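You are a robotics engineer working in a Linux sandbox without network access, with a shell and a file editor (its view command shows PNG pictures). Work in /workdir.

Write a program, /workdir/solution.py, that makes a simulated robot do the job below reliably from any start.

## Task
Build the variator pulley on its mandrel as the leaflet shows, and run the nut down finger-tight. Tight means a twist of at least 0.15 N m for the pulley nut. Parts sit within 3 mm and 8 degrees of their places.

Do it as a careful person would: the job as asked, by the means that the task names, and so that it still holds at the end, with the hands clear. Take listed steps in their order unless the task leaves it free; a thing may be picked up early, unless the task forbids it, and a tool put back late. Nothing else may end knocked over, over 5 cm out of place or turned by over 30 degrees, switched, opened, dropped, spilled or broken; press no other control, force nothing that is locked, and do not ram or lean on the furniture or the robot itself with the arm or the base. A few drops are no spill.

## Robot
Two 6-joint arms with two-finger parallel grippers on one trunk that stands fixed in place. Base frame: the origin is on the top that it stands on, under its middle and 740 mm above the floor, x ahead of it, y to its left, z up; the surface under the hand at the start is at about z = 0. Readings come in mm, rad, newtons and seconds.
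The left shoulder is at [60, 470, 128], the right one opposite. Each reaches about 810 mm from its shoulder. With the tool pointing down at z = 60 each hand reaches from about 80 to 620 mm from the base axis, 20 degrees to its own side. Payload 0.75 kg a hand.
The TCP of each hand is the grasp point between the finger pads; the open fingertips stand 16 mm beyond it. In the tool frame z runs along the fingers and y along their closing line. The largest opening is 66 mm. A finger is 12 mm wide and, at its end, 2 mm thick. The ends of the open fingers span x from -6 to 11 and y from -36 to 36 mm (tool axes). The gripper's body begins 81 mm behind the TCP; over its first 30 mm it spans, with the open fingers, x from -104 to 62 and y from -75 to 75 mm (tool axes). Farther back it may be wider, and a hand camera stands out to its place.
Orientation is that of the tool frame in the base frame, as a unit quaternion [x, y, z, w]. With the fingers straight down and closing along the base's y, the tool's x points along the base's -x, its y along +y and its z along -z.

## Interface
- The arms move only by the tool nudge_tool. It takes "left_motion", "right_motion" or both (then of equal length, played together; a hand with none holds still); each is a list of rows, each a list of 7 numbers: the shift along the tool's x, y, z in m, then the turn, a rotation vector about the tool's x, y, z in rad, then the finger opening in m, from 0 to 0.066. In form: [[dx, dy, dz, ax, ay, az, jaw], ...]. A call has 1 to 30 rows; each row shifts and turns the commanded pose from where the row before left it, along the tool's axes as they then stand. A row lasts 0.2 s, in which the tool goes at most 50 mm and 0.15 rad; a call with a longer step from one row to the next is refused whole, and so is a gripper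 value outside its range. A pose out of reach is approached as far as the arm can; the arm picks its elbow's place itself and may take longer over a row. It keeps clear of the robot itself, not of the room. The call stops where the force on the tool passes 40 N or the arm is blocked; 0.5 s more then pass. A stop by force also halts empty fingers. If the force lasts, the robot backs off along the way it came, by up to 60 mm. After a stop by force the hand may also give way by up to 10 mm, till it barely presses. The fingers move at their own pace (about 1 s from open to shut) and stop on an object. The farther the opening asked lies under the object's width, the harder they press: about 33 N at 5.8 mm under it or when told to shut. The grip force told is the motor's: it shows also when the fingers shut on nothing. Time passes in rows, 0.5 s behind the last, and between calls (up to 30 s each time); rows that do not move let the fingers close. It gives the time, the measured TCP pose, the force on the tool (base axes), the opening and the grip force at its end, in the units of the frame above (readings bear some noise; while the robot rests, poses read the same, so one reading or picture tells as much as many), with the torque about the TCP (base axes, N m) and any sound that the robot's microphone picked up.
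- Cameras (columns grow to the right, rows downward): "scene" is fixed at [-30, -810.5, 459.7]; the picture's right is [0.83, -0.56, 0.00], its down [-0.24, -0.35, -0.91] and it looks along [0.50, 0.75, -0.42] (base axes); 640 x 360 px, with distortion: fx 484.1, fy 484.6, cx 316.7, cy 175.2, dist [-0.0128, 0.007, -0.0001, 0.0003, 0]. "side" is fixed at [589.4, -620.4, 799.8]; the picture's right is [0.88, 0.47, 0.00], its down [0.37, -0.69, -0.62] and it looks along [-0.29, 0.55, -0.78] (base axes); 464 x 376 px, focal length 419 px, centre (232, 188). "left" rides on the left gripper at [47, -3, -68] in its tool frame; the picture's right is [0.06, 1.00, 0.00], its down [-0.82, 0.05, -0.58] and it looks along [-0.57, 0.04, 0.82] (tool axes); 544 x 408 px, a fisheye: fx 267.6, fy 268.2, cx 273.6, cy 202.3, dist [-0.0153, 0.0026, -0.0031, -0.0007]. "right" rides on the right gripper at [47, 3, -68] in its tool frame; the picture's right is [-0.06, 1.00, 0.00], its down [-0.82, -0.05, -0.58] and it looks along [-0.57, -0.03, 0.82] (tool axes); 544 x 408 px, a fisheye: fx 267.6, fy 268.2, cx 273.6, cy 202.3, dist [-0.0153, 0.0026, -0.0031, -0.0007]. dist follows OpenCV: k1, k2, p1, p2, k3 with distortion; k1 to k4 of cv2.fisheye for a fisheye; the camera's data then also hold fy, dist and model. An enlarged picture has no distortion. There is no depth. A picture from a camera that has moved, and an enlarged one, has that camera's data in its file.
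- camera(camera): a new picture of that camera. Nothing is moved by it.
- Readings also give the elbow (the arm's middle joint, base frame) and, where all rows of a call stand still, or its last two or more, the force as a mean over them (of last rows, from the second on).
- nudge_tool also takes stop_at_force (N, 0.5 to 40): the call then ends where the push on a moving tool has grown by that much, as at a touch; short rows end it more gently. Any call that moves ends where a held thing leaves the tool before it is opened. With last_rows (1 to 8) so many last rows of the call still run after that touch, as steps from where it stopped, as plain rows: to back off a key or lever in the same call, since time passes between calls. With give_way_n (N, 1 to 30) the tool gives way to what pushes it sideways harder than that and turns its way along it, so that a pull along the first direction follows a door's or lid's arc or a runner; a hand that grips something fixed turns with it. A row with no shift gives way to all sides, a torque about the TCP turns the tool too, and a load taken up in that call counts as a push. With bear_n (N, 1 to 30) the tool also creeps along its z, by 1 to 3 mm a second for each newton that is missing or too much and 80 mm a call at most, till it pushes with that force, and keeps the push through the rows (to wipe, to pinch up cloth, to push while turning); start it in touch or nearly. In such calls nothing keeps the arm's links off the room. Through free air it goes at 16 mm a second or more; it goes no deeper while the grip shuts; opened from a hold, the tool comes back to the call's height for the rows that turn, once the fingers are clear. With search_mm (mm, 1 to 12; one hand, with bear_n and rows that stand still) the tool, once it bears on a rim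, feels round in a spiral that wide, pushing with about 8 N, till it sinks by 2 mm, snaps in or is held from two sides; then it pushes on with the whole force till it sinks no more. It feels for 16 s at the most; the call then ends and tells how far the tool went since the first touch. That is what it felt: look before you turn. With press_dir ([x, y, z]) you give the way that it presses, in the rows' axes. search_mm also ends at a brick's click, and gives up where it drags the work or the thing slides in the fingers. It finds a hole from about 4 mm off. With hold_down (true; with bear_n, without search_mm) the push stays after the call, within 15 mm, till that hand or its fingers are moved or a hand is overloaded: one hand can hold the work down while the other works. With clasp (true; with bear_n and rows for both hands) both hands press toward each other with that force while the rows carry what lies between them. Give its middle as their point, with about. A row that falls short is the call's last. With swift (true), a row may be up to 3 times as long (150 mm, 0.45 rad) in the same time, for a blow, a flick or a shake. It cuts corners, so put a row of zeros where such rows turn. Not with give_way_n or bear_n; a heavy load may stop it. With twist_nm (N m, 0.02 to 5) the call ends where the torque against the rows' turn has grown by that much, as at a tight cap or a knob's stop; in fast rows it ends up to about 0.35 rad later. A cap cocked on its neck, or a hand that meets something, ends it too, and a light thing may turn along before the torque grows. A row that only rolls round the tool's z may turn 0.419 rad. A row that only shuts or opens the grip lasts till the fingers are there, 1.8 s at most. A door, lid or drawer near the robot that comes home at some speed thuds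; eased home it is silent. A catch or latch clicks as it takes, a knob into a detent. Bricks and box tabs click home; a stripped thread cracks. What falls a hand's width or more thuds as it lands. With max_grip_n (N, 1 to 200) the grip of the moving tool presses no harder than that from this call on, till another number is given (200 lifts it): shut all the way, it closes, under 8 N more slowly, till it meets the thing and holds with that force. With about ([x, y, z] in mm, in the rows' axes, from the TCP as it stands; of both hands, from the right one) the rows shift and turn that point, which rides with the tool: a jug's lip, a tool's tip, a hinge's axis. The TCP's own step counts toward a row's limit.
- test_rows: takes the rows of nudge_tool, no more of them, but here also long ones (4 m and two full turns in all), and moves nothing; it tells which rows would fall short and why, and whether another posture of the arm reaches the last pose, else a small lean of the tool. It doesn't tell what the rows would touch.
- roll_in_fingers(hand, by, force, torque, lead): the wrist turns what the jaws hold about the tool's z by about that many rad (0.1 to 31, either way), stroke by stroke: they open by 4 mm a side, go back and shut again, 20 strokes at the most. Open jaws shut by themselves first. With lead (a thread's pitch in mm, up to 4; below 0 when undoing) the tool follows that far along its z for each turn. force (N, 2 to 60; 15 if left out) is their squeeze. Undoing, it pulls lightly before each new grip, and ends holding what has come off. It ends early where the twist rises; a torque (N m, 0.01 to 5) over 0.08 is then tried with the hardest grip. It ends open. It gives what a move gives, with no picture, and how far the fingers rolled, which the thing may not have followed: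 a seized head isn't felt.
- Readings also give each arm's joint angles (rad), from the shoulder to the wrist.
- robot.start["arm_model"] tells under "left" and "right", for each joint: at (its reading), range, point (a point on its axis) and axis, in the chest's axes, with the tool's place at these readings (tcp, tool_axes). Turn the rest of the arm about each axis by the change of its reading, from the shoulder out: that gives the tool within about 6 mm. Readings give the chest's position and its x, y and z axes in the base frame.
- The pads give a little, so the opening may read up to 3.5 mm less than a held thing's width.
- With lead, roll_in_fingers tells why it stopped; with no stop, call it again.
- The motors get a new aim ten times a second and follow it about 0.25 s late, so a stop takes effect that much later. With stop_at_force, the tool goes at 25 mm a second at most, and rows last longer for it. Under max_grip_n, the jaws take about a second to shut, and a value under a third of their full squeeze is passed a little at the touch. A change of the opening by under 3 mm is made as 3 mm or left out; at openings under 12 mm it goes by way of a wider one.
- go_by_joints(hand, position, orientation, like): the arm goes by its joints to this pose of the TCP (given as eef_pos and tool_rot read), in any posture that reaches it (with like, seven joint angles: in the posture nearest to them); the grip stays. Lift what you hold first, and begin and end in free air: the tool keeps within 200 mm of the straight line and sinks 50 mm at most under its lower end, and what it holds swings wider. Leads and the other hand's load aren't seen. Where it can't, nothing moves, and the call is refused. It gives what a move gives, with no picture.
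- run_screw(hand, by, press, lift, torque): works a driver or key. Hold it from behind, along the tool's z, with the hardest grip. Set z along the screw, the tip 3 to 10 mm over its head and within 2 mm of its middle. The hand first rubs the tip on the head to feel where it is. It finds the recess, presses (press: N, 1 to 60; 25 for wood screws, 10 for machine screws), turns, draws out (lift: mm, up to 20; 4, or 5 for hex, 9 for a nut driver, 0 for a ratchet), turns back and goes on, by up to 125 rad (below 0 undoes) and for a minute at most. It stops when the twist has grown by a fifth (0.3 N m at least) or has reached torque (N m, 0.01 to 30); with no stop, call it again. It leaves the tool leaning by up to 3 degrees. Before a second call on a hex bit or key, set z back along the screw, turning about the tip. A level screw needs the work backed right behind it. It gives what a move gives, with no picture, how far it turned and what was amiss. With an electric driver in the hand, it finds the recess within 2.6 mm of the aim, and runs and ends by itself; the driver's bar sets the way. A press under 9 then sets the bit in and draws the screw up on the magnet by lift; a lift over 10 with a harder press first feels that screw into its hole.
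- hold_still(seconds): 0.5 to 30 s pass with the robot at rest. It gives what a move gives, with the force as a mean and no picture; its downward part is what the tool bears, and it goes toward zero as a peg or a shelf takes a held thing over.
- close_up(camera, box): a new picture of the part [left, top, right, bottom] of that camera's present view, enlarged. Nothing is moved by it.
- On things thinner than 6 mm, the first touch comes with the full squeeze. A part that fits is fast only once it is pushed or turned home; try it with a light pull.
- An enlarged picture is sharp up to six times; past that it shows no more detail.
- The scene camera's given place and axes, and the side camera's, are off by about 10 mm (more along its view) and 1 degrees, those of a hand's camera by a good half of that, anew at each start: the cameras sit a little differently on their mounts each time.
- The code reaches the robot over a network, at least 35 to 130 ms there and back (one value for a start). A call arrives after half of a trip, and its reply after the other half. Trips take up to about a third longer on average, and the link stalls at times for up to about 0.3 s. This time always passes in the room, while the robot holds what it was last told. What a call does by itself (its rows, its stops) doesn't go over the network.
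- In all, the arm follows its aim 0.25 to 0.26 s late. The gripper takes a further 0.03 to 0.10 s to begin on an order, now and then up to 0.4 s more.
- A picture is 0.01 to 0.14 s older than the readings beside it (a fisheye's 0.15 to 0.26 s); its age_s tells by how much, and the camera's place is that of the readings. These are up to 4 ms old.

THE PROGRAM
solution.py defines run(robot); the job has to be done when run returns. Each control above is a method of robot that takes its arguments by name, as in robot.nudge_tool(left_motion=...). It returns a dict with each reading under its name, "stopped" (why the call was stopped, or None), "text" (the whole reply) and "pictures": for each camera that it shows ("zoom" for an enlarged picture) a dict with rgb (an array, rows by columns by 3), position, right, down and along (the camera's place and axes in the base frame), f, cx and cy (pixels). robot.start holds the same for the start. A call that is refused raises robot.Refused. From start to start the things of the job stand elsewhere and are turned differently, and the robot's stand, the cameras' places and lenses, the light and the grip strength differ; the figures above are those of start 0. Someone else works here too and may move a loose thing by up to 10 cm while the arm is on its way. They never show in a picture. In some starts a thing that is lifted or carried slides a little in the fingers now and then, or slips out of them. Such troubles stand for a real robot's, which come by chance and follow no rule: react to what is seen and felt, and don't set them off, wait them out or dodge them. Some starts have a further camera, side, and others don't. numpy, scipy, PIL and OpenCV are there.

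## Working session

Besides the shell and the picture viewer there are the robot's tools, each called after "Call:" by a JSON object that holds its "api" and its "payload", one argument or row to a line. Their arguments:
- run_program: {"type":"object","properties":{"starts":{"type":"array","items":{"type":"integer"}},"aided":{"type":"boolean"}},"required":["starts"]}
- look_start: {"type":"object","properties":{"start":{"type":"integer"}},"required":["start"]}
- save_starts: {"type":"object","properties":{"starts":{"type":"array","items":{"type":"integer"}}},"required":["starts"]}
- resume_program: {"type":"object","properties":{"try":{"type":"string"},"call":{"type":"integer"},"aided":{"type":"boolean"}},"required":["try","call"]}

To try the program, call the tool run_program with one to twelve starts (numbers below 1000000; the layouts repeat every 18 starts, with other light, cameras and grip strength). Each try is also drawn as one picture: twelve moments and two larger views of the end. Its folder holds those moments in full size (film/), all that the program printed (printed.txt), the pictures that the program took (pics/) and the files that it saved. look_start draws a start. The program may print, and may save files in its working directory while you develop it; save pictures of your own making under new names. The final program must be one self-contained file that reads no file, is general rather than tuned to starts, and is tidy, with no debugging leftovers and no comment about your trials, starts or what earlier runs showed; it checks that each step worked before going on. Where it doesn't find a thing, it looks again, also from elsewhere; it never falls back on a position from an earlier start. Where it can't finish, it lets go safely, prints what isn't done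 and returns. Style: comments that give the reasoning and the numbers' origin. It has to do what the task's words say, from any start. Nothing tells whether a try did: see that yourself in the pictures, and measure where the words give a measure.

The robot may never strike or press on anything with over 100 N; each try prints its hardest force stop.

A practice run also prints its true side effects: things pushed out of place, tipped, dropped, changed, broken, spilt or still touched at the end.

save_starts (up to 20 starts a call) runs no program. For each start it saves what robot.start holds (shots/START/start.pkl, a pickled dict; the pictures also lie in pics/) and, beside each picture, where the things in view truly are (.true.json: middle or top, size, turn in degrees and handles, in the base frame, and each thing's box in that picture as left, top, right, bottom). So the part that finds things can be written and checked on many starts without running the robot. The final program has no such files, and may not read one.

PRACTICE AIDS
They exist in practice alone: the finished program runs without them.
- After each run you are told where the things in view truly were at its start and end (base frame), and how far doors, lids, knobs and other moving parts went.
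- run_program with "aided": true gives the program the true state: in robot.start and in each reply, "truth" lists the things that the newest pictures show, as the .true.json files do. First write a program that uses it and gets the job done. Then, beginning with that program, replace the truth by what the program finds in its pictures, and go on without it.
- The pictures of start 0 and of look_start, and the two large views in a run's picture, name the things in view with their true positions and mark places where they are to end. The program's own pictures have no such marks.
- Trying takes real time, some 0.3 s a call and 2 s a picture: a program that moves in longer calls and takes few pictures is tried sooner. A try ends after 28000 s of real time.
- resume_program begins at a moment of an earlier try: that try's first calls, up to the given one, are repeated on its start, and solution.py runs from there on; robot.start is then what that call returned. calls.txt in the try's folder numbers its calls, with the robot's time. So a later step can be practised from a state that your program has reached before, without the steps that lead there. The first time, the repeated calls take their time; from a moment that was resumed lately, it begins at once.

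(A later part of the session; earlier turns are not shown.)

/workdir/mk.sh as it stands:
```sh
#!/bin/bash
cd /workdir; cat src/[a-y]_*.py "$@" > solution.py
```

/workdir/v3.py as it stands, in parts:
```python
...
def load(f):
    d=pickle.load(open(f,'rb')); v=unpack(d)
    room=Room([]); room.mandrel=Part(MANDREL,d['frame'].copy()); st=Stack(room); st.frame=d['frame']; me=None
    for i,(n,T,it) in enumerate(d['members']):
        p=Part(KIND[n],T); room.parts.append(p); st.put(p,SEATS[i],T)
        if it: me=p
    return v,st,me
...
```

```bash
cd /workdir && cat src/d_kin.py src/e_arm.py src/f_room.py src/g_hand.py
```

```text
# --------------------------------------------------------------------------
# The arm's geometry: a two-link arm on a turntable, with a ball wrist.
# --------------------------------------------------------------------------

BASE, SHOULDER, ELBOW, FOREARM, WRIST, ROLL = range(6)
MOVING = [0, 1, 3, 4, 5, 6]               # the readings list seven joints; the third is fixed
LEAST_BEND = 0.36   # rad; a straighter elbow's friction reads as a force near the robot's 40 N stop
BASE_LIMIT = 1.338  # rad; turned farther, the robot finds that the arm would meet its body
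ELBOW_LIMIT = 595   # in y; a wall runs along the table's left end, an arm's width beyond that
LIMIT_MARGIN = np.array([0.012, 0.1, 0.1, 0.2, 0.1, 0.2])


class Chain:
    """Kinematics of one arm. Angles count the same way for both; the left one's readings are mirrored."""

    def __init__(self, start, side):
        model = start['arm_model'][side]
        points = np.array(model['point'])[MOVING]
        mirror = np.sign(model['axis'][0][2])
        self.signs = np.array([mirror, 1, 1, mirror, 1, mirror])
        self.limits = np.array(model['range'])[MOVING]
        self.limits[BASE] = -BASE_LIMIT, BASE_LIMIT
        self.limits[WRIST, 0] = 0       # a straight wrist can't follow sideways steps
        self.offsets = np.zeros(6)      # true joint angles less their readings
        self.shoulder = points[SHOULDER] + start['chest position']
        base, shoulder = (np.array(model['at'])[MOVING] * self.signs)[:2]
        self.upper = (spin(Z, base) @ spin(Y, shoulder)).T @ (points[ELBOW] - points[SHOULDER]) * (1, 0, 1)
        self.straight = math.atan2(self.upper[0], self.upper[2])    # the elbow's angle when it is straight
        self.lower = norm(points[WRIST] - points[ELBOW])
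        self.hand = norm(model['tcp'] - points[WRIST])

    def links(self, q):
        """The tool's pose, and a point on each joint's axis and that axis."""
        table = spin(Z, q[BASE])
        elbow = self.shoulder + table @ spin(Y, q[SHOULDER]) @ self.upper
        forearm = table @ spin(Y, q[SHOULDER] + q[ELBOW]) @ spin(Z, q[FOREARM])
        wrist = elbow + self.lower * forearm[:, 2]
        tool = forearm @ spin(Y, q[WRIST]) @ spin(Z, q[ROLL])
        return (pose(wrist + self.hand * tool[:, 2], tool),
                np.array([self.shoulder, self.shoulder, elbow, wrist, wrist, wrist]),
                np.array([Z, table[:, 1], table[:, 1], forearm[:, 2], forearm[:, 1], tool[:, 2]]))

    def forward(self, q):
        return self.links(q)[0]

    def jacobian(self, q):
        tool, points, axes = self.links(q)
        return tool, np.vstack([np.cross(axes, tool[:3, 3] - points).T, axes.T])

    def inverse(self, tools):
        """Joint angles with the elbow up, for a pose or a stack of them; nan where out of reach."""
        x, y, z = np.moveaxis(tools[..., :3, 3] - self.hand * tools[..., :3, 2] - self.shoulder, -1, 0)
        upper = norm(self.upper)
        cosine = (x * x + y * y + z * z - upper ** 2 - self.lower ** 2) / (2 * upper * self.lower)
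        base, bend = np.arctan2(y, x), np.arccos(np.where(abs(cosine) <= 1, cosine, np.nan))
        shoulder = (np.arctan2(np.hypot(x, y), z) - self.straight
                    - np.arctan2(self.lower * np.sin(bend), upper + self.lower * np.cos(bend)))
        elbow = bend + self.straight
        m = spin(Y, -shoulder - elbow) @ spin(Z, -base) @ tools[..., :3, :3]
        return np.stack([base, shoulder, elbow, np.arctan2(m[..., 1, 2], m[..., 0, 2]),
                         np.arccos(np.clip(m[..., 2, 2], -1, 1)), np.arctan2(m[..., 2, 1], -m[..., 2, 0])], axis=-1)

    def reaching(self, tool):
        """Joint angles that put the TCP there, leaning the tool outward if the arm is too short otherwise."""
        upper = norm(self.upper)
        longest = math.sqrt(upper ** 2 + self.lower ** 2 + 2 * upper * self.lower * math.cos(LEAST_BEND))
        out = tool[:3, 3] - self.shoulder
        cosine = (out @ out + self.hand ** 2 - longest ** 2) / (2 * norm(out) * self.hand)
        lean = angle_between(tool[:3, 2], out) - math.acos(np.clip(cosine, -1, 1))
        if lean > 0:
            tool = turned(unit(np.cross(tool[:3, 2], out)) * lean, tool[:3, 3]) @ tool
        return self.inverse(tool)

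    def allows(self, q, margins=1):
        read, room = q - self.offsets, margins * LIMIT_MARGIN
        elbow = self.shoulder[1] + self.upper[2] * np.sin(q[..., SHOULDER]) * np.sin(q[..., BASE])
        return (np.all((read > self.limits[:, 0] + room) & (read < self.limits[:, 1] - room), axis=-1)
                & (elbow < ELBOW_LIMIT - 10 * margins))

    def strain(self, tools):
        """How awkward poses are: 0 for an easy one with the fingers straight down, inf if out of reach."""
        q = self.inverse(tools)
        bend = q[..., ELBOW] - self.straight
        lean = np.arccos(np.clip(-tools[..., 2, 2], -1, 1))
        strain = (lean / (30 * DEG)) ** 2 + (np.maximum(0.9 - bend, 0) / 0.3) ** 2 + (q[..., ROLL] / 3) ** 4
        return np.where(self.allows(q, 2.2) & (bend > LEAST_BEND + 0.08), strain, np.inf)


# --------------------------------------------------------------------------
# Driving an arm whose joints stick. A joint comes to rest at the edge of a
# friction band behind its aim, so the aim is put that far ahead of it.
# --------------------------------------------------------------------------

BAND_MIDDLE = np.array([0, -19, -1, 0, -3, 0]) / 1000     # rad, from slow ramps of each joint
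BAND_HALF = np.array([2.8, 14, 6, 1.5, 3, 2.5]) / 1000
STANDS_STILL = np.array([0.4, 0.4, 1, 1.5, 0.8, 2]) / 1000  # smaller steps are not worth asking for
ROW_SHIFT, ROW_TURN = 45.0, 0.147                          # just inside the limits of one row
FULL_OPENING = 66.0


class Arm:
    def __init__(self, robot, side):
        self.robot, self.side, self.chain = robot, side, Chain(robot.start, side)
        self.trim = np.zeros(6)         # what the friction model has been missing lately
        self.edge = np.array([1.0, -1, 1, 1, 1, 1])
        self.take(robot.start)
        self.opening = FULL_OPENING
        self.resynchronise()

    def read(self, name):
        return self.reply[f'{self.side}_{name}']

    def take(self, reply):
        self.reply = reply
        self.stated = pose(self.read('eef_pos'), Rotation.from_quat(self.read('tool_rot')).as_matrix())
        # The angles read to about 0.4 mrad and the position to 0.1 mm; together they are finer.
        angles = np.array(self.read('joint angles'))[MOVING] * self.chain.signs
        tool, jacobian = self.chain.jacobian(angles)
        lever = jacobian[:3] / 0.1
        self.angles = angles + np.linalg.solve(lever.T @ lever + np.eye(6) / 0.0004 ** 2,
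                                               lever.T @ (self.stated[:3, 3] - tool[:3, 3]) / 0.1)

    @property
    def q(self):
        return self.angles + self.chain.offsets

    @property
    def tool(self):
        return self.chain.forward(self.q)

    def resynchronise(self):
        """Rows are steps from a commanded pose that is never told, so command a known one."""
        self.command, self.aim = self.stated, self.angles
        with contextlib.suppress(self.robot.Refused):
            self.take(self.robot.go_by_joints(hand=self.side, position=self.read('eef_pos'),
                                              orientation=self.read('tool_rot'), like=self.read('joint angles')))

    def row(self, start, end):
        step = inv(start) @ end
        return np.r_[step[:3, 3] / 1000, rotvec(step), self.opening / 1000].tolist()

    def would_follow(self, path):
        """Whether the robot lets the arm along a path: it keeps clear of its own stand, by its own reckoning."""
        poses = [self.command] + [self.chain.forward(q - self.chain.offsets) for q in path]
        rows = [self.row(start, end) for start, end in zip(poses, poses[1:])]
        return 'fall short' not in self.robot.test_rows(**{f'{self.side}_motion': rows})['text']

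    def send(self, aims, **options):
        """Command these joint angles one after another. Tells whether the arm was left to do so."""
        rows = []
        for aim in aims:
            step = difference(self.chain.forward(aim), self.command)
            count = max(1, math.ceil(norm(step[:3]) / ROW_SHIFT), math.ceil(norm(step[3:]) / ROW_TURN))
            for between in np.linspace(self.aim, aim, count + 1)[1:]:
                command = self.chain.forward(between)
                rows.append(self.row(self.command, command))
                self.command = command
            self.aim = aim
        for first in range(0, len(rows), 30):
            self.take(self.robot.nudge_tool(**{f'{self.side}_motion': rows[first:first + 30]}, **options))
            if self.reply['stopped']:
                self.command, self.aim = self.stated, self.angles
                return False
            if any('out of reach' in key for key in self.reply):
                say('  REACH', self.aim, [(key, value) for key, value in self.reply.items() if 'out of reach' in key])  # DBG
                self.resynchronise()
                return False
        return True

    def follow(self, path, rest=0, learn=True, start=None, **options):
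        """Take the true joint angles along a path, then stand still for so many rows."""
        aims, aim, anchor = [], self.aim, self.q if start is None else start
        asked = np.zeros(6, bool)
        for q in path:
            moves = np.abs(q - anchor) > STANDS_STILL
            self.edge = np.where(moves, np.sign(q - anchor), self.edge)
            anchor, asked = np.where(moves, q, anchor), asked | moves
            aim = np.where(moves, q - self.chain.offsets + BAND_MIDDLE + self.edge * BAND_HALF + self.trim, aim)
            aim[BASE] = np.clip(aim[BASE], *self.chain.limits[BASE])
            aims.append(aim)
        before, aim_before = self.angles, self.aim  # DBG
        done = self.send(aims + [aim] * rest, **options)
        ARMLOG.append((self.side, before, aim_before, np.array(aims), np.array(path) - self.chain.offsets, self.angles, done, learn, rest, self.read('contact_force'), getattr(self, 'load', None) and self.load.kind.name, self.edge, self.trim))  # DBG
        if done and learn:
            self.trim = np.clip(self.trim + 0.6 * asked * (anchor - self.q), -0.03, 0.03)
        return done


# --------------------------------------------------------------------------
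# What stands where, and where a hand fits between it.
# --------------------------------------------------------------------------

CORNER, EXTENT = np.array([-250, -700]), (1100, 1400)    # the mapped piece of table, one cell a mm
TIGHT, ROOMY, PASSING = 1, 4, 14    # mm round the fingers: least, liked, and on the move
BODY_MARGIN = 10                    # more beside the gripper's body, whose shape is known less well; half of it below


class Setback(Exception):
    """A step didn't work, but another look or another way may."""


class Part:
    def __init__(self, kind, placement):
        self.kind, self.pose = kind, placement
        self.seat = self.in_frame = None        # once it is built in: where, and its pose in the stack's frame

    @property
    def middle(self):
        return apply(self.pose, self.kind.middle)

    @property
    def triangles(self):
        return apply(self.pose, self.kind.shape.triangles)


def triangles_of(parts):
    return np.concatenate([NOTHING] + [part.triangles for part in parts])


def cells_of(points):
    cells = np.clip(np.int32(points[..., :2] - CORNER + 0.5), 0, np.subtract(EXTENT, 1))
    return cells[..., 0], cells[..., 1]


def box_points(low, high, step):
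    """Points over the surface of a box."""
    axes = [np.linspace(a, b, math.ceil((b - a) / step) + 1) for a, b in zip(low, high)]
    points = np.array(list(itertools.product(*axes)))
    return points[np.any((points == low) | (points == high), axis=1)]


# The gripper's rail, its motor housing, the camera and the wrist, in the tool's frame.
BODY = np.vstack([box_points((-35, -75, -130), (35, 75, -81), 25), box_points((-108, -30, -150), (-55, 30, -88), 25),
                  box_points((35, -18, -110), (62, 18, -62), 25), box_points((-50, -50, -250), (50, 50, -130), 34)])


@functools.cache
def finger_points(opening):
    points = []
    for side, back in itertools.product((-1, 1), (0, 3, 6, 10, 15, 21, 28, 38, 50, 65, 80)):
        ring = finger_ring(opening, side, back)
        points.append(Shape().outline(ring, 2.5 + back / 5).points)
        points.append(ring)
    return np.vstack(points)


def stand_triangles(chains):
    """The robot's own feet: a pole that leans back, and a plate with a turret under each arm."""
    shape = Shape().lathe([(46, 0), (46, 42), (0, 42)]).lathe([(28, 42), (28, 600), (0, 600)])
    shape.box((-250, -24, 0), (0, 24, 600))
    for chain in chains:
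        foot = Shape().lathe([(122, 0), (122, 20), (0, 20)]).lathe([(72, 20), (72, 170), (0, 170)])
        shape.add(foot.box((-230, -60, 0), (0, 60, 70)), pose(chain.shoulder * (1, 1, 0)))
    return shape.triangles


class Heights:
    """How high things reach over each spot. What is clear at one height is clear above it too."""

    def __init__(self, ground, triangles):
        painted = np.zeros(EXTENT, np.float32)
        tops = triangles[..., 2].max(axis=1)
        corners = np.int32(np.round((triangles[..., :2] - CORNER)[..., ::-1] * 16))
        for i in np.argsort(tops):
            cv2.fillConvexPoly(painted, corners[i], float(tops[i]), shift=4)
        self.maps = {0: np.maximum(painted, ground)}

    def under(self, points, margin=0):
        if margin not in self.maps:
            corner = round(0.55 * margin - 0.1)       # a square and a diamond make an octagon
            square = cv2.dilate(self.maps[0], np.ones((2 * (margin - corner) + 1,) * 2))
            self.maps[margin] = cv2.dilate(square, cv2.getStructuringElement(cv2.MORPH_CROSS, (3, 3)), iterations=corner)
        return self.maps[margin][cells_of(points)]

    def overlap(self, tools, points, margin):
        """For each of a stack of poses, how much it has to rise for points that ride on it to keep their distance."""
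        placed = np.float32(points) @ np.float32(tools[:, :3, :3]).swapaxes(1, 2) + np.float32(tools[:, None, :3, 3])
        return np.max(self.under(placed, margin) + margin - 1 - placed[..., 2], axis=1)

    def hand_overlap(self, tools, opening, margin, leeway=0):
        return np.maximum(self.overlap(tools, finger_points(round(opening)), margin),
                          self.overlap(tools, BODY, max(margin, ROOMY) + BODY_MARGIN) - BODY_MARGIN / 2 - leeway)


class Room:
    def __init__(self, chains):
        self.stand = stand_triangles(chains)
        self.ground = np.zeros(EXTENT, np.float32)     # the trays, the mandrel's base and the walls
        self.mandrel = self.leaflet = None
        self.parts = []

    def add_tray(self, placement):
        """The bar's ends stand out under a washer that lies on it. They count as higher, so that they aren't gripped."""
        shape = Shape().add(TRAY.shape, np.eye(4))
        for side in (-1, 1):
            shape.box((side * 13, BAR_Y - 5, 0), (side * 21, BAR_Y + 5, 26))
        self.ground = Heights(self.ground, apply(placement, shape.triangles)).maps[0]

    def things(self, without=None):
        return [thing for thing in [self.mandrel, self.leaflet] + self.parts if thing and thing is not without]

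    def heights(self, without=None):
        return Heights(self.ground, np.concatenate([self.stand, triangles_of(self.things(without))]))

    def ground_at(self, point):
        return float(self.ground[cells_of(point)])

    def built(self, kind=None):
        return [part for part in self.parts if part.seat and kind in (None, part.kind)]

    def loose(self, kind):
        return [part for part in self.parts if not part.seat and part.kind is kind]


# --------------------------------------------------------------------------
# A hand: an arm with its fingers and its camera.
# --------------------------------------------------------------------------

DOWN = np.diag([-1.0, 1, -1])      # fingers straight down, the camera on the robot's side
SIGHT = unit((-0.22, 0, 1))        # in the tool: the middle of what the camera sees past the fingers
TOUCH = 8       # N; on the way down, the joints' friction reads as up to 5.5
LOOK_TURNS = np.array([spin(Z, way) @ spin(Y, lean * DEG) @ spin(Z, roll - way) @ DOWN
                       for lean, ways in ((0, 1), (15, 8), (30, 12), (45, 12))
                       for way in np.arange(ways) * 2 * math.pi / ways for roll in np.arange(12) * 30 * DEG])


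def fit_held(view, kind, tips, expected):
    """One picture can take a near edge for a far one, so a part counts as moved only if that fits clearly better."""
    firm = fit_edges([Sight(view, kind.shape)], expected, [0.6, 0.6, 0.6, 1.5, 1.5, 1.5], tips, reaches=(12, 8, 5, 3, 2))
    rolls = (0, -8, 8, -16, 16, -24, 24) if kind in (FACE, PLATE) else (0,)
    guesses = [turned(tips[:3, 1] * a * DEG, tips[:3, 3]) @ expected @ turned(Z * roll * DEG)
               for a in (0, -8, 8, -16, 16, -26, 26) for roll in rolls]
    moved = best_fits(view, kind, guesses, [6, 1.5, 6, 3, 6, 5], 7, frame=tips)[0]
    say('   firm %.2f %.0f  moved %.2f %.0f' % (*firm[1:], *moved[1:]))  # DBG
    return moved if moved.support > 1.1 * firm.support + 4 else firm


class Hand(Arm):
    def __init__(self, robot, side):
        start = robot.start
        tool = pose(start[f'{side}_eef_pos'], Rotation.from_quat(start[f'{side}_tool_rot']).as_matrix())
        self.mount = inv(tool) @ stated_pose(start['pictures'][side])
        self.lens = Lens(start['pictures'][side])
        self.table = np.zeros(3)        # its tints in this camera; the charts tell them
        self.load = self.hold = self.grip = None       # the part in the fingers, its pose in the tool, the grip's number
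        self.failures = []      # tool poses at which something went wrong
        self.room = self.other = None
        self.parked = False
        super().__init__(robot, side)

    @property
    def camera(self):
        return self.tool @ self.mount

    def look(self, point=None, radius=None):
        """A picture of all that the camera sees, or an enlarged one of a ball round a point."""
        if point is None:
            picture = self.robot.camera(camera=self.side)['pictures'][self.side]
        else:
            ball = apply(inv(self.camera), point) + radius * np.vstack([np.eye(3), -np.eye(3)])
            pixels = self.lens.pixels(ball)
            low, high = pixels.min(axis=0), pixels.max(axis=0)
            # Boxes under a sixth of the picture show no more, and wide ones come out too stretched.
            half = np.clip(np.max(high - low) / 2, 46, 150)
            middle = np.clip((low + high) / 2, half, self.lens.size - half)
            box = np.int32(np.round(np.r_[middle - half, middle + half])).tolist()
            picture = self.robot.close_up(camera=self.side, box=box)['pictures']['zoom']
        view = View(picture, self.camera, self.table)
        view.blockers = apply(self.tool, fingers_shape(self.read('grip_width')).triangles)
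        return view

    def set_fingers(self, opening):
        self.opening = opening
        self.send([self.aim] * 3)
        return self.read('grip_width')

    def find_fingers(self):
        """Learn how the camera sits on its mount from how the fingers look in it."""
        sights = []
        for opening in (20, 44):
            shape = fingers_shape(self.set_fingers(opening))
            view = self.look(apply(self.tool, (0, 0, 5)), 40)
            view.camera, view.blockers = self.mount, NOTHING
            sights.append(Sight(view, shape))
        self.opening = FULL_OPENING
        depth = unit(TIP[:3, 3] - view.eye)
        slid = sorted((view.slide(shape, pose(depth * d), 14) for d in range(-12, 13, 2)), key=lambda s: -s[0])
        fit = max((fit_edges(sights, start, [8, 8, 8, 1, 1, 1], expected=np.eye(4), reaches=(12, 8, 5, 3, 2))
                   for _, start in slid[:4]), key=lambda fit: fit.match)
        if fit.match > 0.5:
            self.mount = inv(fit.pose) @ self.mount
        return fit.match

    def upward(self, q, height):
        """The path straight up from some angles till the TCP is that high, or as far as the joints allow."""
        tool = self.chain.forward(q)
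        rise = max(height - tool[2, 3], 0)
        path = (self.chain.reaching(raised(tool, h)) for h in np.linspace(0, rise, math.ceil(rise / 20) + 1)[1:])
        return [q, *itertools.takewhile(self.chain.allows, path)]

    def across(self, start, end):
        """The path by joints between two sets of angles, in steps that fit a row."""
        shift = norm(self.chain.forward(end)[:3, 3] - self.chain.forward(start)[:3, 3])
        return list(np.linspace(start, end, math.ceil(max(shift / 30, np.abs(end - start).max() / 0.11, 1)) + 1))

    def passes(self, path, heights, margin):
        """Whether hand and load keep that far aside of everything, or well above it."""
        tools = raised(np.array([self.chain.forward(q) for q in path]), margin - PASSING)
        if self.load and heights.overlap(tools, apply(self.hold, self.load.kind.corners), margin).max() > 0:
            return False
        return heights.hand_overlap(tools, max(self.opening, self.read('grip_width')), margin).max() <= 0

    def way(self, start, goal, heights):
        """Three legs from some angles to others: up, across as low as is clear, and down. None if there are none."""
        # A hand may have come to rest just inside a wall's margin, so at last its own place goes unchecked.
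        for margin, height, first in [*itertools.product((PASSING, ROOMY), range(0, 340, 15), [0]),
                                      *itertools.product([ROOMY], (200, 260, 320), [1])]:
            up, down = self.upward(start, height), self.upward(goal, height)[::-1]
            middle = self.across(up[-1], down[0])
            if self.chain.allows(np.array(middle[1:]), 0.3).all() and self.passes(middle[first:], heights, margin):
                return [up[1:], middle[1:], down[1:]]
        return None

    @property
    def parking(self):
        """In front of the arm's own shoulder, out of the other hand's way."""
        return pose(self.chain.shoulder * (1, 1, 0) + (240, 0, 270), DOWN)

    def park(self):
        self.route(self.parking)
        self.parked = True

    def travel(self, tool):
        if not self.other.parked:
            self.other.park()
        self.parked = False
        self.route(tool)

    def route(self, tool):
        goal, heights = self.chain.reaching(tool), self.room.heights(self.load)
        legs = self.way(self.q, goal, heights)
        if not legs:
            by = self.chain.reaching(self.parking)
            there, onward = self.way(self.q, by, heights), self.way(by, goal, heights)
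            if not (there and onward):
                raise Setback('there is no clear way')
            legs = there + onward
        legs = [leg for leg in legs if leg]
        for leg in legs:
            self.drive(leg, rest=2 * (leg is legs[-1]), learn=leg is legs[-1])
            if norm(self.tool[:3, 3] - self.chain.forward(leg[-1])[:3, 3]) > 15:
                raise Setback(f'the {self.side} hand fell short')

    def drive(self, path, **options):
        if not self.follow(path, **options):
            raise Setback(f"the {self.side} hand was stopped: {self.reply['stopped'] or 'out of reach'}")

    def move(self, tool):
        """Go straight to a pose close by."""
        start, step = self.tool, difference(tool, self.tool)
        count = math.ceil(max(norm(step[:3]) / 12, norm(step[3:]) / 0.06, 1))
        self.drive([self.chain.reaching(displaced(start, step * (i + 1) / count)) for i in range(count)], rest=1)

    def height_over(self, tool):
        return self.tool[2, 3] - tool[2, 3]

    def creep(self, tool, tolerance):
        """Come down to just above a pose in ever shorter steps, each of which mends the last one's error."""
        for attempt in range(3):
            if attempt:
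                self.move(raised(tool, 10))
            for _ in range(8):
                height, aside = self.height_over(tool), norm((self.tool - tool)[:2, 3])
                say('   creep %.1f %.2f' % (height, aside))  # DBG
                if height < 1.2 or (height < 4 and aside < tolerance):
                    break
                self.move(raised(tool, max(0.5 * height - 1, 0)))
                if self.read('contact_force')[2] > TOUCH + 2:
                    raise Setback('something is in the way')
            if aside < 1.6 * tolerance:
                return

    def sink(self, tool, beyond):
        """Go down to a pose, and a little beyond, without feedback, so that what is met can guide the hand.

        The arm gives by 1 mm for 1.5 N. A step that falls short under a greater force than its
        friction has met something. Tells how high over the pose it ends.
        """
        aim = height = self.height_over(tool)
        last = None
        while height > 1 - beyond and height - aim < 12:
            step = np.clip(aim + beyond, 1.5, 5)
            aim -= step
            q = self.chain.reaching(raised(tool, aim))
            self.drive([q], learn=False, start=last)
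            last, before, height = q, height, self.height_over(tool)
            say('   sink %.1f' % aim, (self.tool - tool)[:3, 3], self.read('contact_force'))  # DBG
            if before - height < 0.6 * step and self.read('contact_force')[2] > TOUCH - 2 * (aim < 0.1 - beyond):
                break
        return height

    def rub(self, tool, shifts):
        """Move sideways, by these shifts from a pose, under a light push on what the hand has met."""
        middle = raised(tool, self.height_over(tool) - 3)
        self.drive([self.chain.reaching(pose(shift) @ middle) for shift in shifts], learn=False)
        say('   wiggle', (self.tool - tool)[:3, 3], self.read('contact_force'))  # DBG

    def close_on(self, tool, width, wider=0):
        """Come down round something that wide, and shut the fingers on it."""
        opening = self.opening
        self.creep(raised(tool, 4), 0.9)
        if self.sink(tool, 0) > 2.6:        # half of what the fingers get hold of on a hub
            raise Setback('the fingers met something')
        self.set_fingers(0)
        say('  grip', self.read('grip_width'), self.read('finger_force'), (self.tool - tool)[:3, 3])  # DBG
        if not -5 < self.read('grip_width') - width < 1.5 + wider:      # the pads give by up to 3.5 mm
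            self.set_fingers(opening)
            raise Setback('the fingers missed it')

    @contextlib.contextmanager
    def gripping(self, tool, width):
        """Hold something that stays on the mandrel, and let go of it whatever happens."""
        opening = self.opening
        self.close_on(tool, width)
        try:
            yield
        finally:
            stopped = self.reply['stopped']
            self.set_fingers(opening)
            if stopped:
                self.resynchronise()

    def rise(self, height):
        """Lift the open hand. Where a finger still touched a part, the robot takes that for a loss and stops once."""
        above = raised(self.tool, height)
        try:
            self.move(above)
        except Setback:
            self.resynchronise()
            self.move(above)

    def inspect_load(self):
        """See how the part lies in the fingers: as it was taken, or slid along them, tipped or rolled between them."""
        kind, tips, expected = self.load.kind, self.tool @ pose(TIP[:3, 3]), self.tool @ self.hold
        view = self.look(apply(expected, kind.middle), kind.radius + 8)
        dump_hold(view, self, kind, tips, expected)  # DBG
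        fit = fit_held(view, kind, tips, expected)
        hold = inv(self.tool) @ kind.equivalent(fit.pose, expected)
        say('  hold', round(fit.match, 2), round(fit.support), difference(hold, self.hold) / [1, 1, 1, DEG, DEG, DEG], self.read('grip_width'))  # DBG
        keep('hold', view, [(kind.shape, fit.pose)])  # DBG
        if fit.match > 0.5:
            self.hold = hold
        return fit.match > 0.5

    def would_see(self, tool, points):
        """The share of some points that the camera would see from a pose, past the fingers and their load."""
        camera = tool @ self.mount
        hiding = np.concatenate([fingers_shape(self.read('grip_width')).triangles, apply(self.hold, self.load.kind.shape.triangles)])
        rays = points - camera[:3, 3]
        free = first_hit(camera[:3, 3], unit(rays), apply(tool, hiding)) > np.linalg.norm(rays, axis=1)
        return np.mean(free & self.lens.shows(self.lens.pixels(apply(inv(camera), points)), 12))

    def viewpoints(self, point, distance, without=None):
        """Poses from which the camera sees a point from so far, and how awkward each is."""
        sights = LOOK_TURNS @ SIGHT
        tools = pose(point - distance * sights - LOOK_TURNS @ self.mount[:3, 3], LOOK_TURNS)
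        heights = self.room.heights(without)
        line = self.mount[:3, 3] + np.arange(0, distance - 45, 6)[:, None] * SIGHT
        free = np.maximum(heights.hand_overlap(tools, FULL_OPENING, 2 * PASSING), heights.overlap(tools, line, ROOMY)) <= 0
        return tools, np.where(free, self.chain.strain(tools), np.inf), sights
```

```bash
cd /workdir && cat x6.py; ls runs/037_start7 runs/037_start43; cat runs/037_start7/printed.txt | tail -20; python3 -c "
import pickle
s=pickle.load(open('shots/7/start.pkl','rb'))
for side in ('left','right'):
    m=s['arm_model'][side]
    print(side)
    for k,v in (m.items() if isinstance(m,dict) else enumerate(m)): print('  ',k,v)
"
```

```text
def run(robot):
    job=Job(robot); cached_survey(job,robot); job.stack=Stack(job.room); room=job.room
    say('survey',[(p.middle) for p in room.parts if p.kind is GUIDE],job.hands[1].chain.offsets/DEG)
    others=[p for p in room.loose(GUIDE) if p.middle[0]>50]
    for n in range(5):
        try:
            mine=[p for p in room.loose(GUIDE) if p not in others]
            if not mine:
                near,job.last_seen=job.last_seen,None
                if near is None: break
                job.lookout.search_round(GUIDE,near); continue
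            plan=job.plan(mine[0]); pick=min([plan.first_grip(True)]+[plan.first_grip(True,k) for k in SKEWS],key=lambda p:p.cost)
            say('GUIDE',mine[0].middle,mine[0].pose[2,:3],pick.cost)
            if pick.cost<np.inf:
                h=job.take(pick); job.set_down(h,job.plan(h.load).destination(h,True)[0]); break
            job.draw_in(plan)
        except Setback as e: say('SETBACK',e); job.recover()
    job.withdraw()
_rub=Hand.rub
def rub(self,tool,shifts):
    def shot():
        with contextlib.suppress(Exception): self.robot.close_up(camera='side',box=[150,280,290,376])
    shot(); self.robot.camera(camera=self.side)
    _rub(self,tool,shifts); shot()
Hand.rub=rub

import os
def cached_survey(job,robot):
    p=robot.start['pictures']['right']; f='/workdir/states/%s.pkl'%'_'.join('%.0f'%v for v in [*p['position'],p['f']*10,p['cx']*10,*robot.start['pictures']['scene']['position']])
    room=job.room; K={k.name:k for k in KINDS+[MANDREL,LEAFLET]}
    if os.path.exists(f):
        d=pickle.load(open(f,'rb'))
        for h,(m,t,o) in zip(job.hands,d['hands']): h.park(); h.mount,h.table,h.chain.offsets=m,t,o
        room.ground=d['ground']; room.mandrel,room.leaflet,*room.parts=[Part(K[n],P) for n,P in d['things']]
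    else:
        job.lookout.survey()
        d=dict(hands=[(h.mount,h.table,h.chain.offsets) for h in job.hands],ground=room.ground,things=[(p.kind.name,p.pose) for p in room.things()])
        pickle.dump(d,open(os.path.basename(f),'wb'))
runs/037_start43:
calls.txt
film
film.png
out.txt
pics
printed.txt
solution.py

runs/037_start7:
calls.txt
film
film.png
out.txt
pics
printed.txt
solution.py
left
   at [0.89658, 0.24208, 0.0, 1.16134, 0.00087, 1.75528, 0.89117]
   range [[-3.05433, 3.05433], [-1.81514, 1.22173], [0.0, 0.0], [0.03491, 3.10669], [-3.05433, 3.05433], [-1.8326, 2.19911], [-3.05433, 3.05433]]
   point [[60.0, 470.0, -48.0], [60.0, 470.0, 0.0], [60.0, 470.0, 0.0], [141.0, 368.7, 277.0], [264.1, 214.6, 310.3], [325.6, 137.6, 327.0], [324.4, 138.9, 222.3]]
   axis [[0.0, 0.0, -1.0], [0.7812, 0.6243, 0.0], [0.0, 0.0, 0.0], [0.7812, 0.6243, 0.0], [-0.6156, 0.7703, -0.1666], [0.7813, 0.6242, -0.0009], [0.0114, -0.0128, 0.9999]]
   slides [False, False, False, False, False, False, False]
   tcp [323.4, 140.2, 127.3]
   tool_axes [[-0.9999, 0.0047, 0.0107], [0.0049, 0.9999, 0.0128], [-0.0106, 0.0128, -0.9999]]
right
   at [1.05976, 0.34034, 0.0, 0.93829, -0.00035, 1.8764, 1.05575]
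   range [[-3.05433, 3.05433], [-1.81514, 1.22173], [0.0, 0.0], [0.03491, 3.10669], [-3.05433, 3.05433], [-1.8326, 2.19911], [-3.05433, 3.05433]]
   point [[60.0, -470.0, -48.0], [60.0, -470.0, 0.0], [60.0, -470.0, 0.0], [136.4, -333.7, 262.9], [230.1, -166.6, 320.5], [276.9, -83.1, 349.4], [276.3, -84.3, 244.6]]
   axis [[0.0, 0.0, 1.0], [-0.8723, 0.489, 0.0], [0.0, 0.0, 0.0], [-0.8723, 0.489, 0.0], [0.4683, 0.8353, 0.288], [-0.8722, 0.4891, -0.0003], [-0.0063, -0.0119, -0.9999]]
   slides [False, False, False, False, False, False, False]
   tcp [275.7, -85.5, 149.6]
   tool_axes [[-1.0, -0.0031, 0.0056], [-0.0032, 0.9999, -0.0119], [-0.0055, -0.0119, -0.9999]]
```

```bash
cd /workdir && cat runs/037_start43/calls.txt | tail -60; ls runs/037_start43/pics | tail -20; cat runs/037_start43/printed.txt
```

```text
1 0.9 s go_by_joints
2 1.7 s go_by_joints
3 5.4 s nudge_tool
4 9.2 s nudge_tool
5 14.6 s nudge_tool
6 14.8 s test_rows
7 14.9 s test_rows
8 15.9 s go_by_joints
9 16.9 s nudge_tool
10 21.6 s nudge_tool
11 23.6 s nudge_tool
12 23.7 s camera
13 26.9 s nudge_tool
14 27.1 s close_up
15 33.9 s nudge_tool
16 34.0 s test_rows
17 34.1 s test_rows
18 41.3 s nudge_tool
19 42.9 s nudge_tool
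20 44.1 s nudge_tool
21 45.2 s nudge_tool
22 46.0 s nudge_tool
23 46.9 s go_by_joints
24 47.7 s go_by_joints
25 49.5 s nudge_tool
26 57.0 s nudge_tool
27 58.5 s nudge_tool
28 60.5 s nudge_tool
29 60.6 s camera
30 65.0 s nudge_tool
31 65.2 s close_up
32 72.5 s nudge_tool
33 72.6 s camera
34 74.3 s nudge_tool
35 78.2 s nudge_tool
000_left.json
000_left.png
000_right.json
000_right.png
000_scene.json
000_scene.png
000_side.json
000_side.png
015_right.json
015_right.png
018_zoom.json
018_zoom.png
037_right.json
037_right.png
040_zoom.json
040_zoom.png
043_right.json
043_right.png
```

View /workdir/runs/037_start43/film.png

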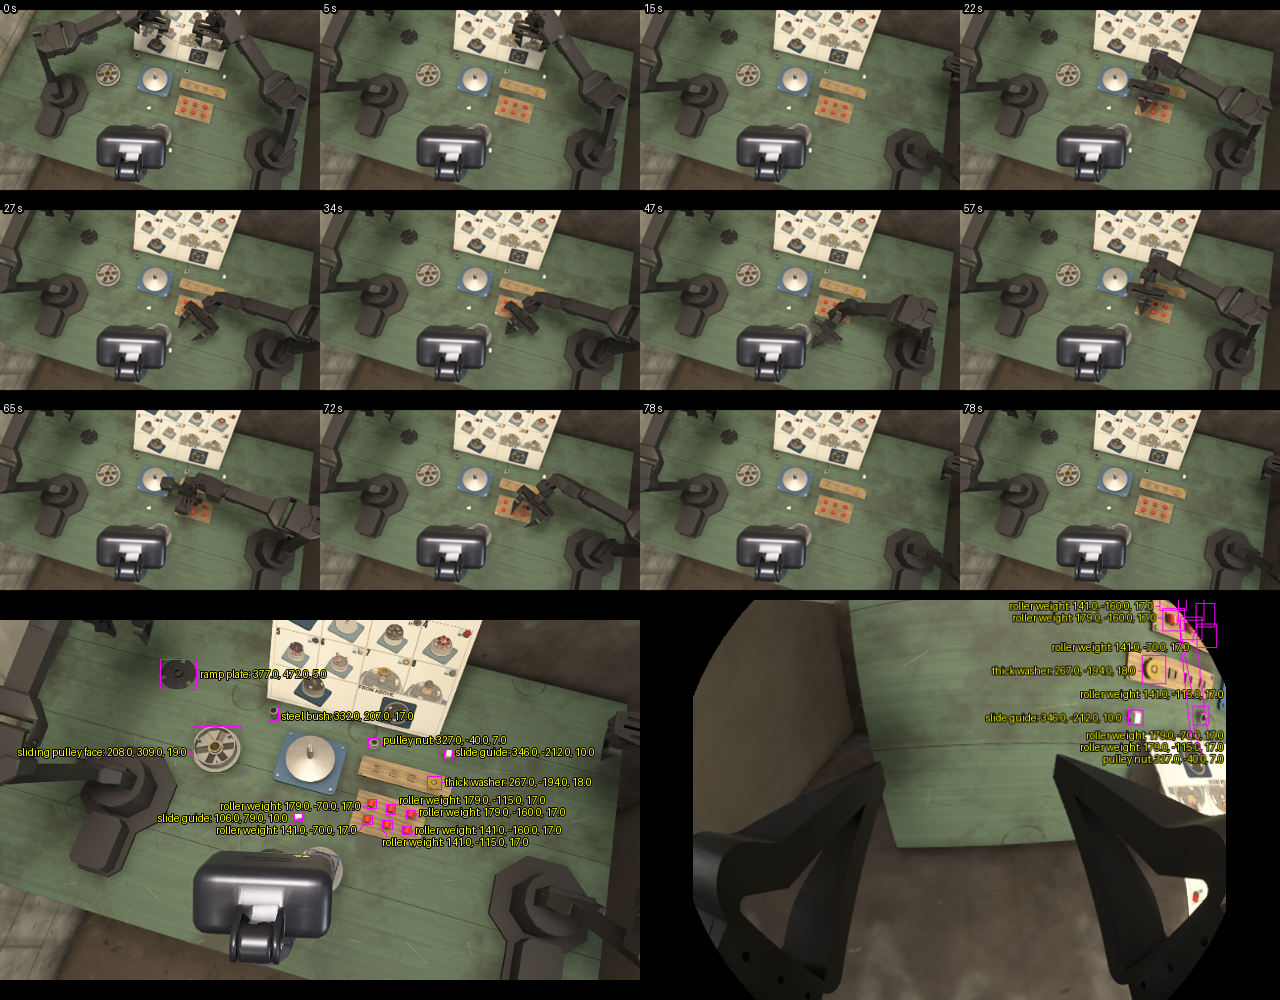

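```bash
cd /workdir && cp -r src old/src_037 && ./mk.sh x1.py && python3 -c "import solution" && cat show.sh && cat x1.py
```

```text
#!/bin/bash
# summary of a run: setbacks and endings
for d in /workdir/runs/$1_start*; do echo "$(basename $d): $(grep -h 'SETBACK\|DONE\|INJECT\|turn.* back' $d/out.txt | cut -c1-90 | uniq -c | sed 's/  */ /g; s/SETBACK //' | tr '\n' ';')"; done


import pickle,time,sys
np.set_printoptions(precision=3,suppress=True,linewidth=200)
OUT=open('out.txt','w'); KEPT=[0]
def say(*a): print(*a,file=OUT,flush=True)
def keep(name,view,items):
    im=cv2.resize(view.rgb,None,fx=1.5,fy=1.5,interpolation=cv2.INTER_CUBIC); raw=im.copy()
    for k,(shape,T) in enumerate(items):
        hid=np.concatenate([NOTHING]+[apply(t,s.triangles) for s,t in items if s is not shape])
        for u in (view.pixels(view.edge_samples(shape,T,hid)[0])+.5)*1.5-.5: cv2.circle(im,(int(round(u[0])),int(round(u[1]))),1,[(0,255,255),(255,0,255)][k%2],-1)
    KEPT[0]+=1; cv2.imwrite('k%03d_%s.jpg'%(KEPT[0],name),im[...,::-1]); print('    [k%03d]'%KEPT[0],file=OUT)
DUMPED=[0]
def dump(name,view,stack,part):
    DUMPED[0]+=1
    pickle.dump(dict(jpg=cv2.imencode('.png',view.rgb)[1],lens=view.lens.__dict__,camera=view.camera,table=view.table,blockers=view.blockers,frame=stack.frame,
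        members=[(p.kind.name,p.in_frame,p is part) for p in sorted(stack.room.built(),key=lambda p:SEATS.index(p.seat))]),open('d%03d_%s.pkl'%(DUMPED[0],name),'wb'))
ARMLOG=[]
def dump_hold(view,hand,kind,tips,expected):
    DUMPED[0]+=1
    pickle.dump(dict(jpg=cv2.imencode('.png',view.rgb)[1],lens=view.lens.__dict__,camera=view.camera,table=view.table,blockers=view.blockers,kind=kind.name,tips=tips,expected=expected,tool=hand.tool,grip=hand.grip,part=id(hand.load)),open('d%03d_hold.pkl'%DUMPED[0],'wb'))
```

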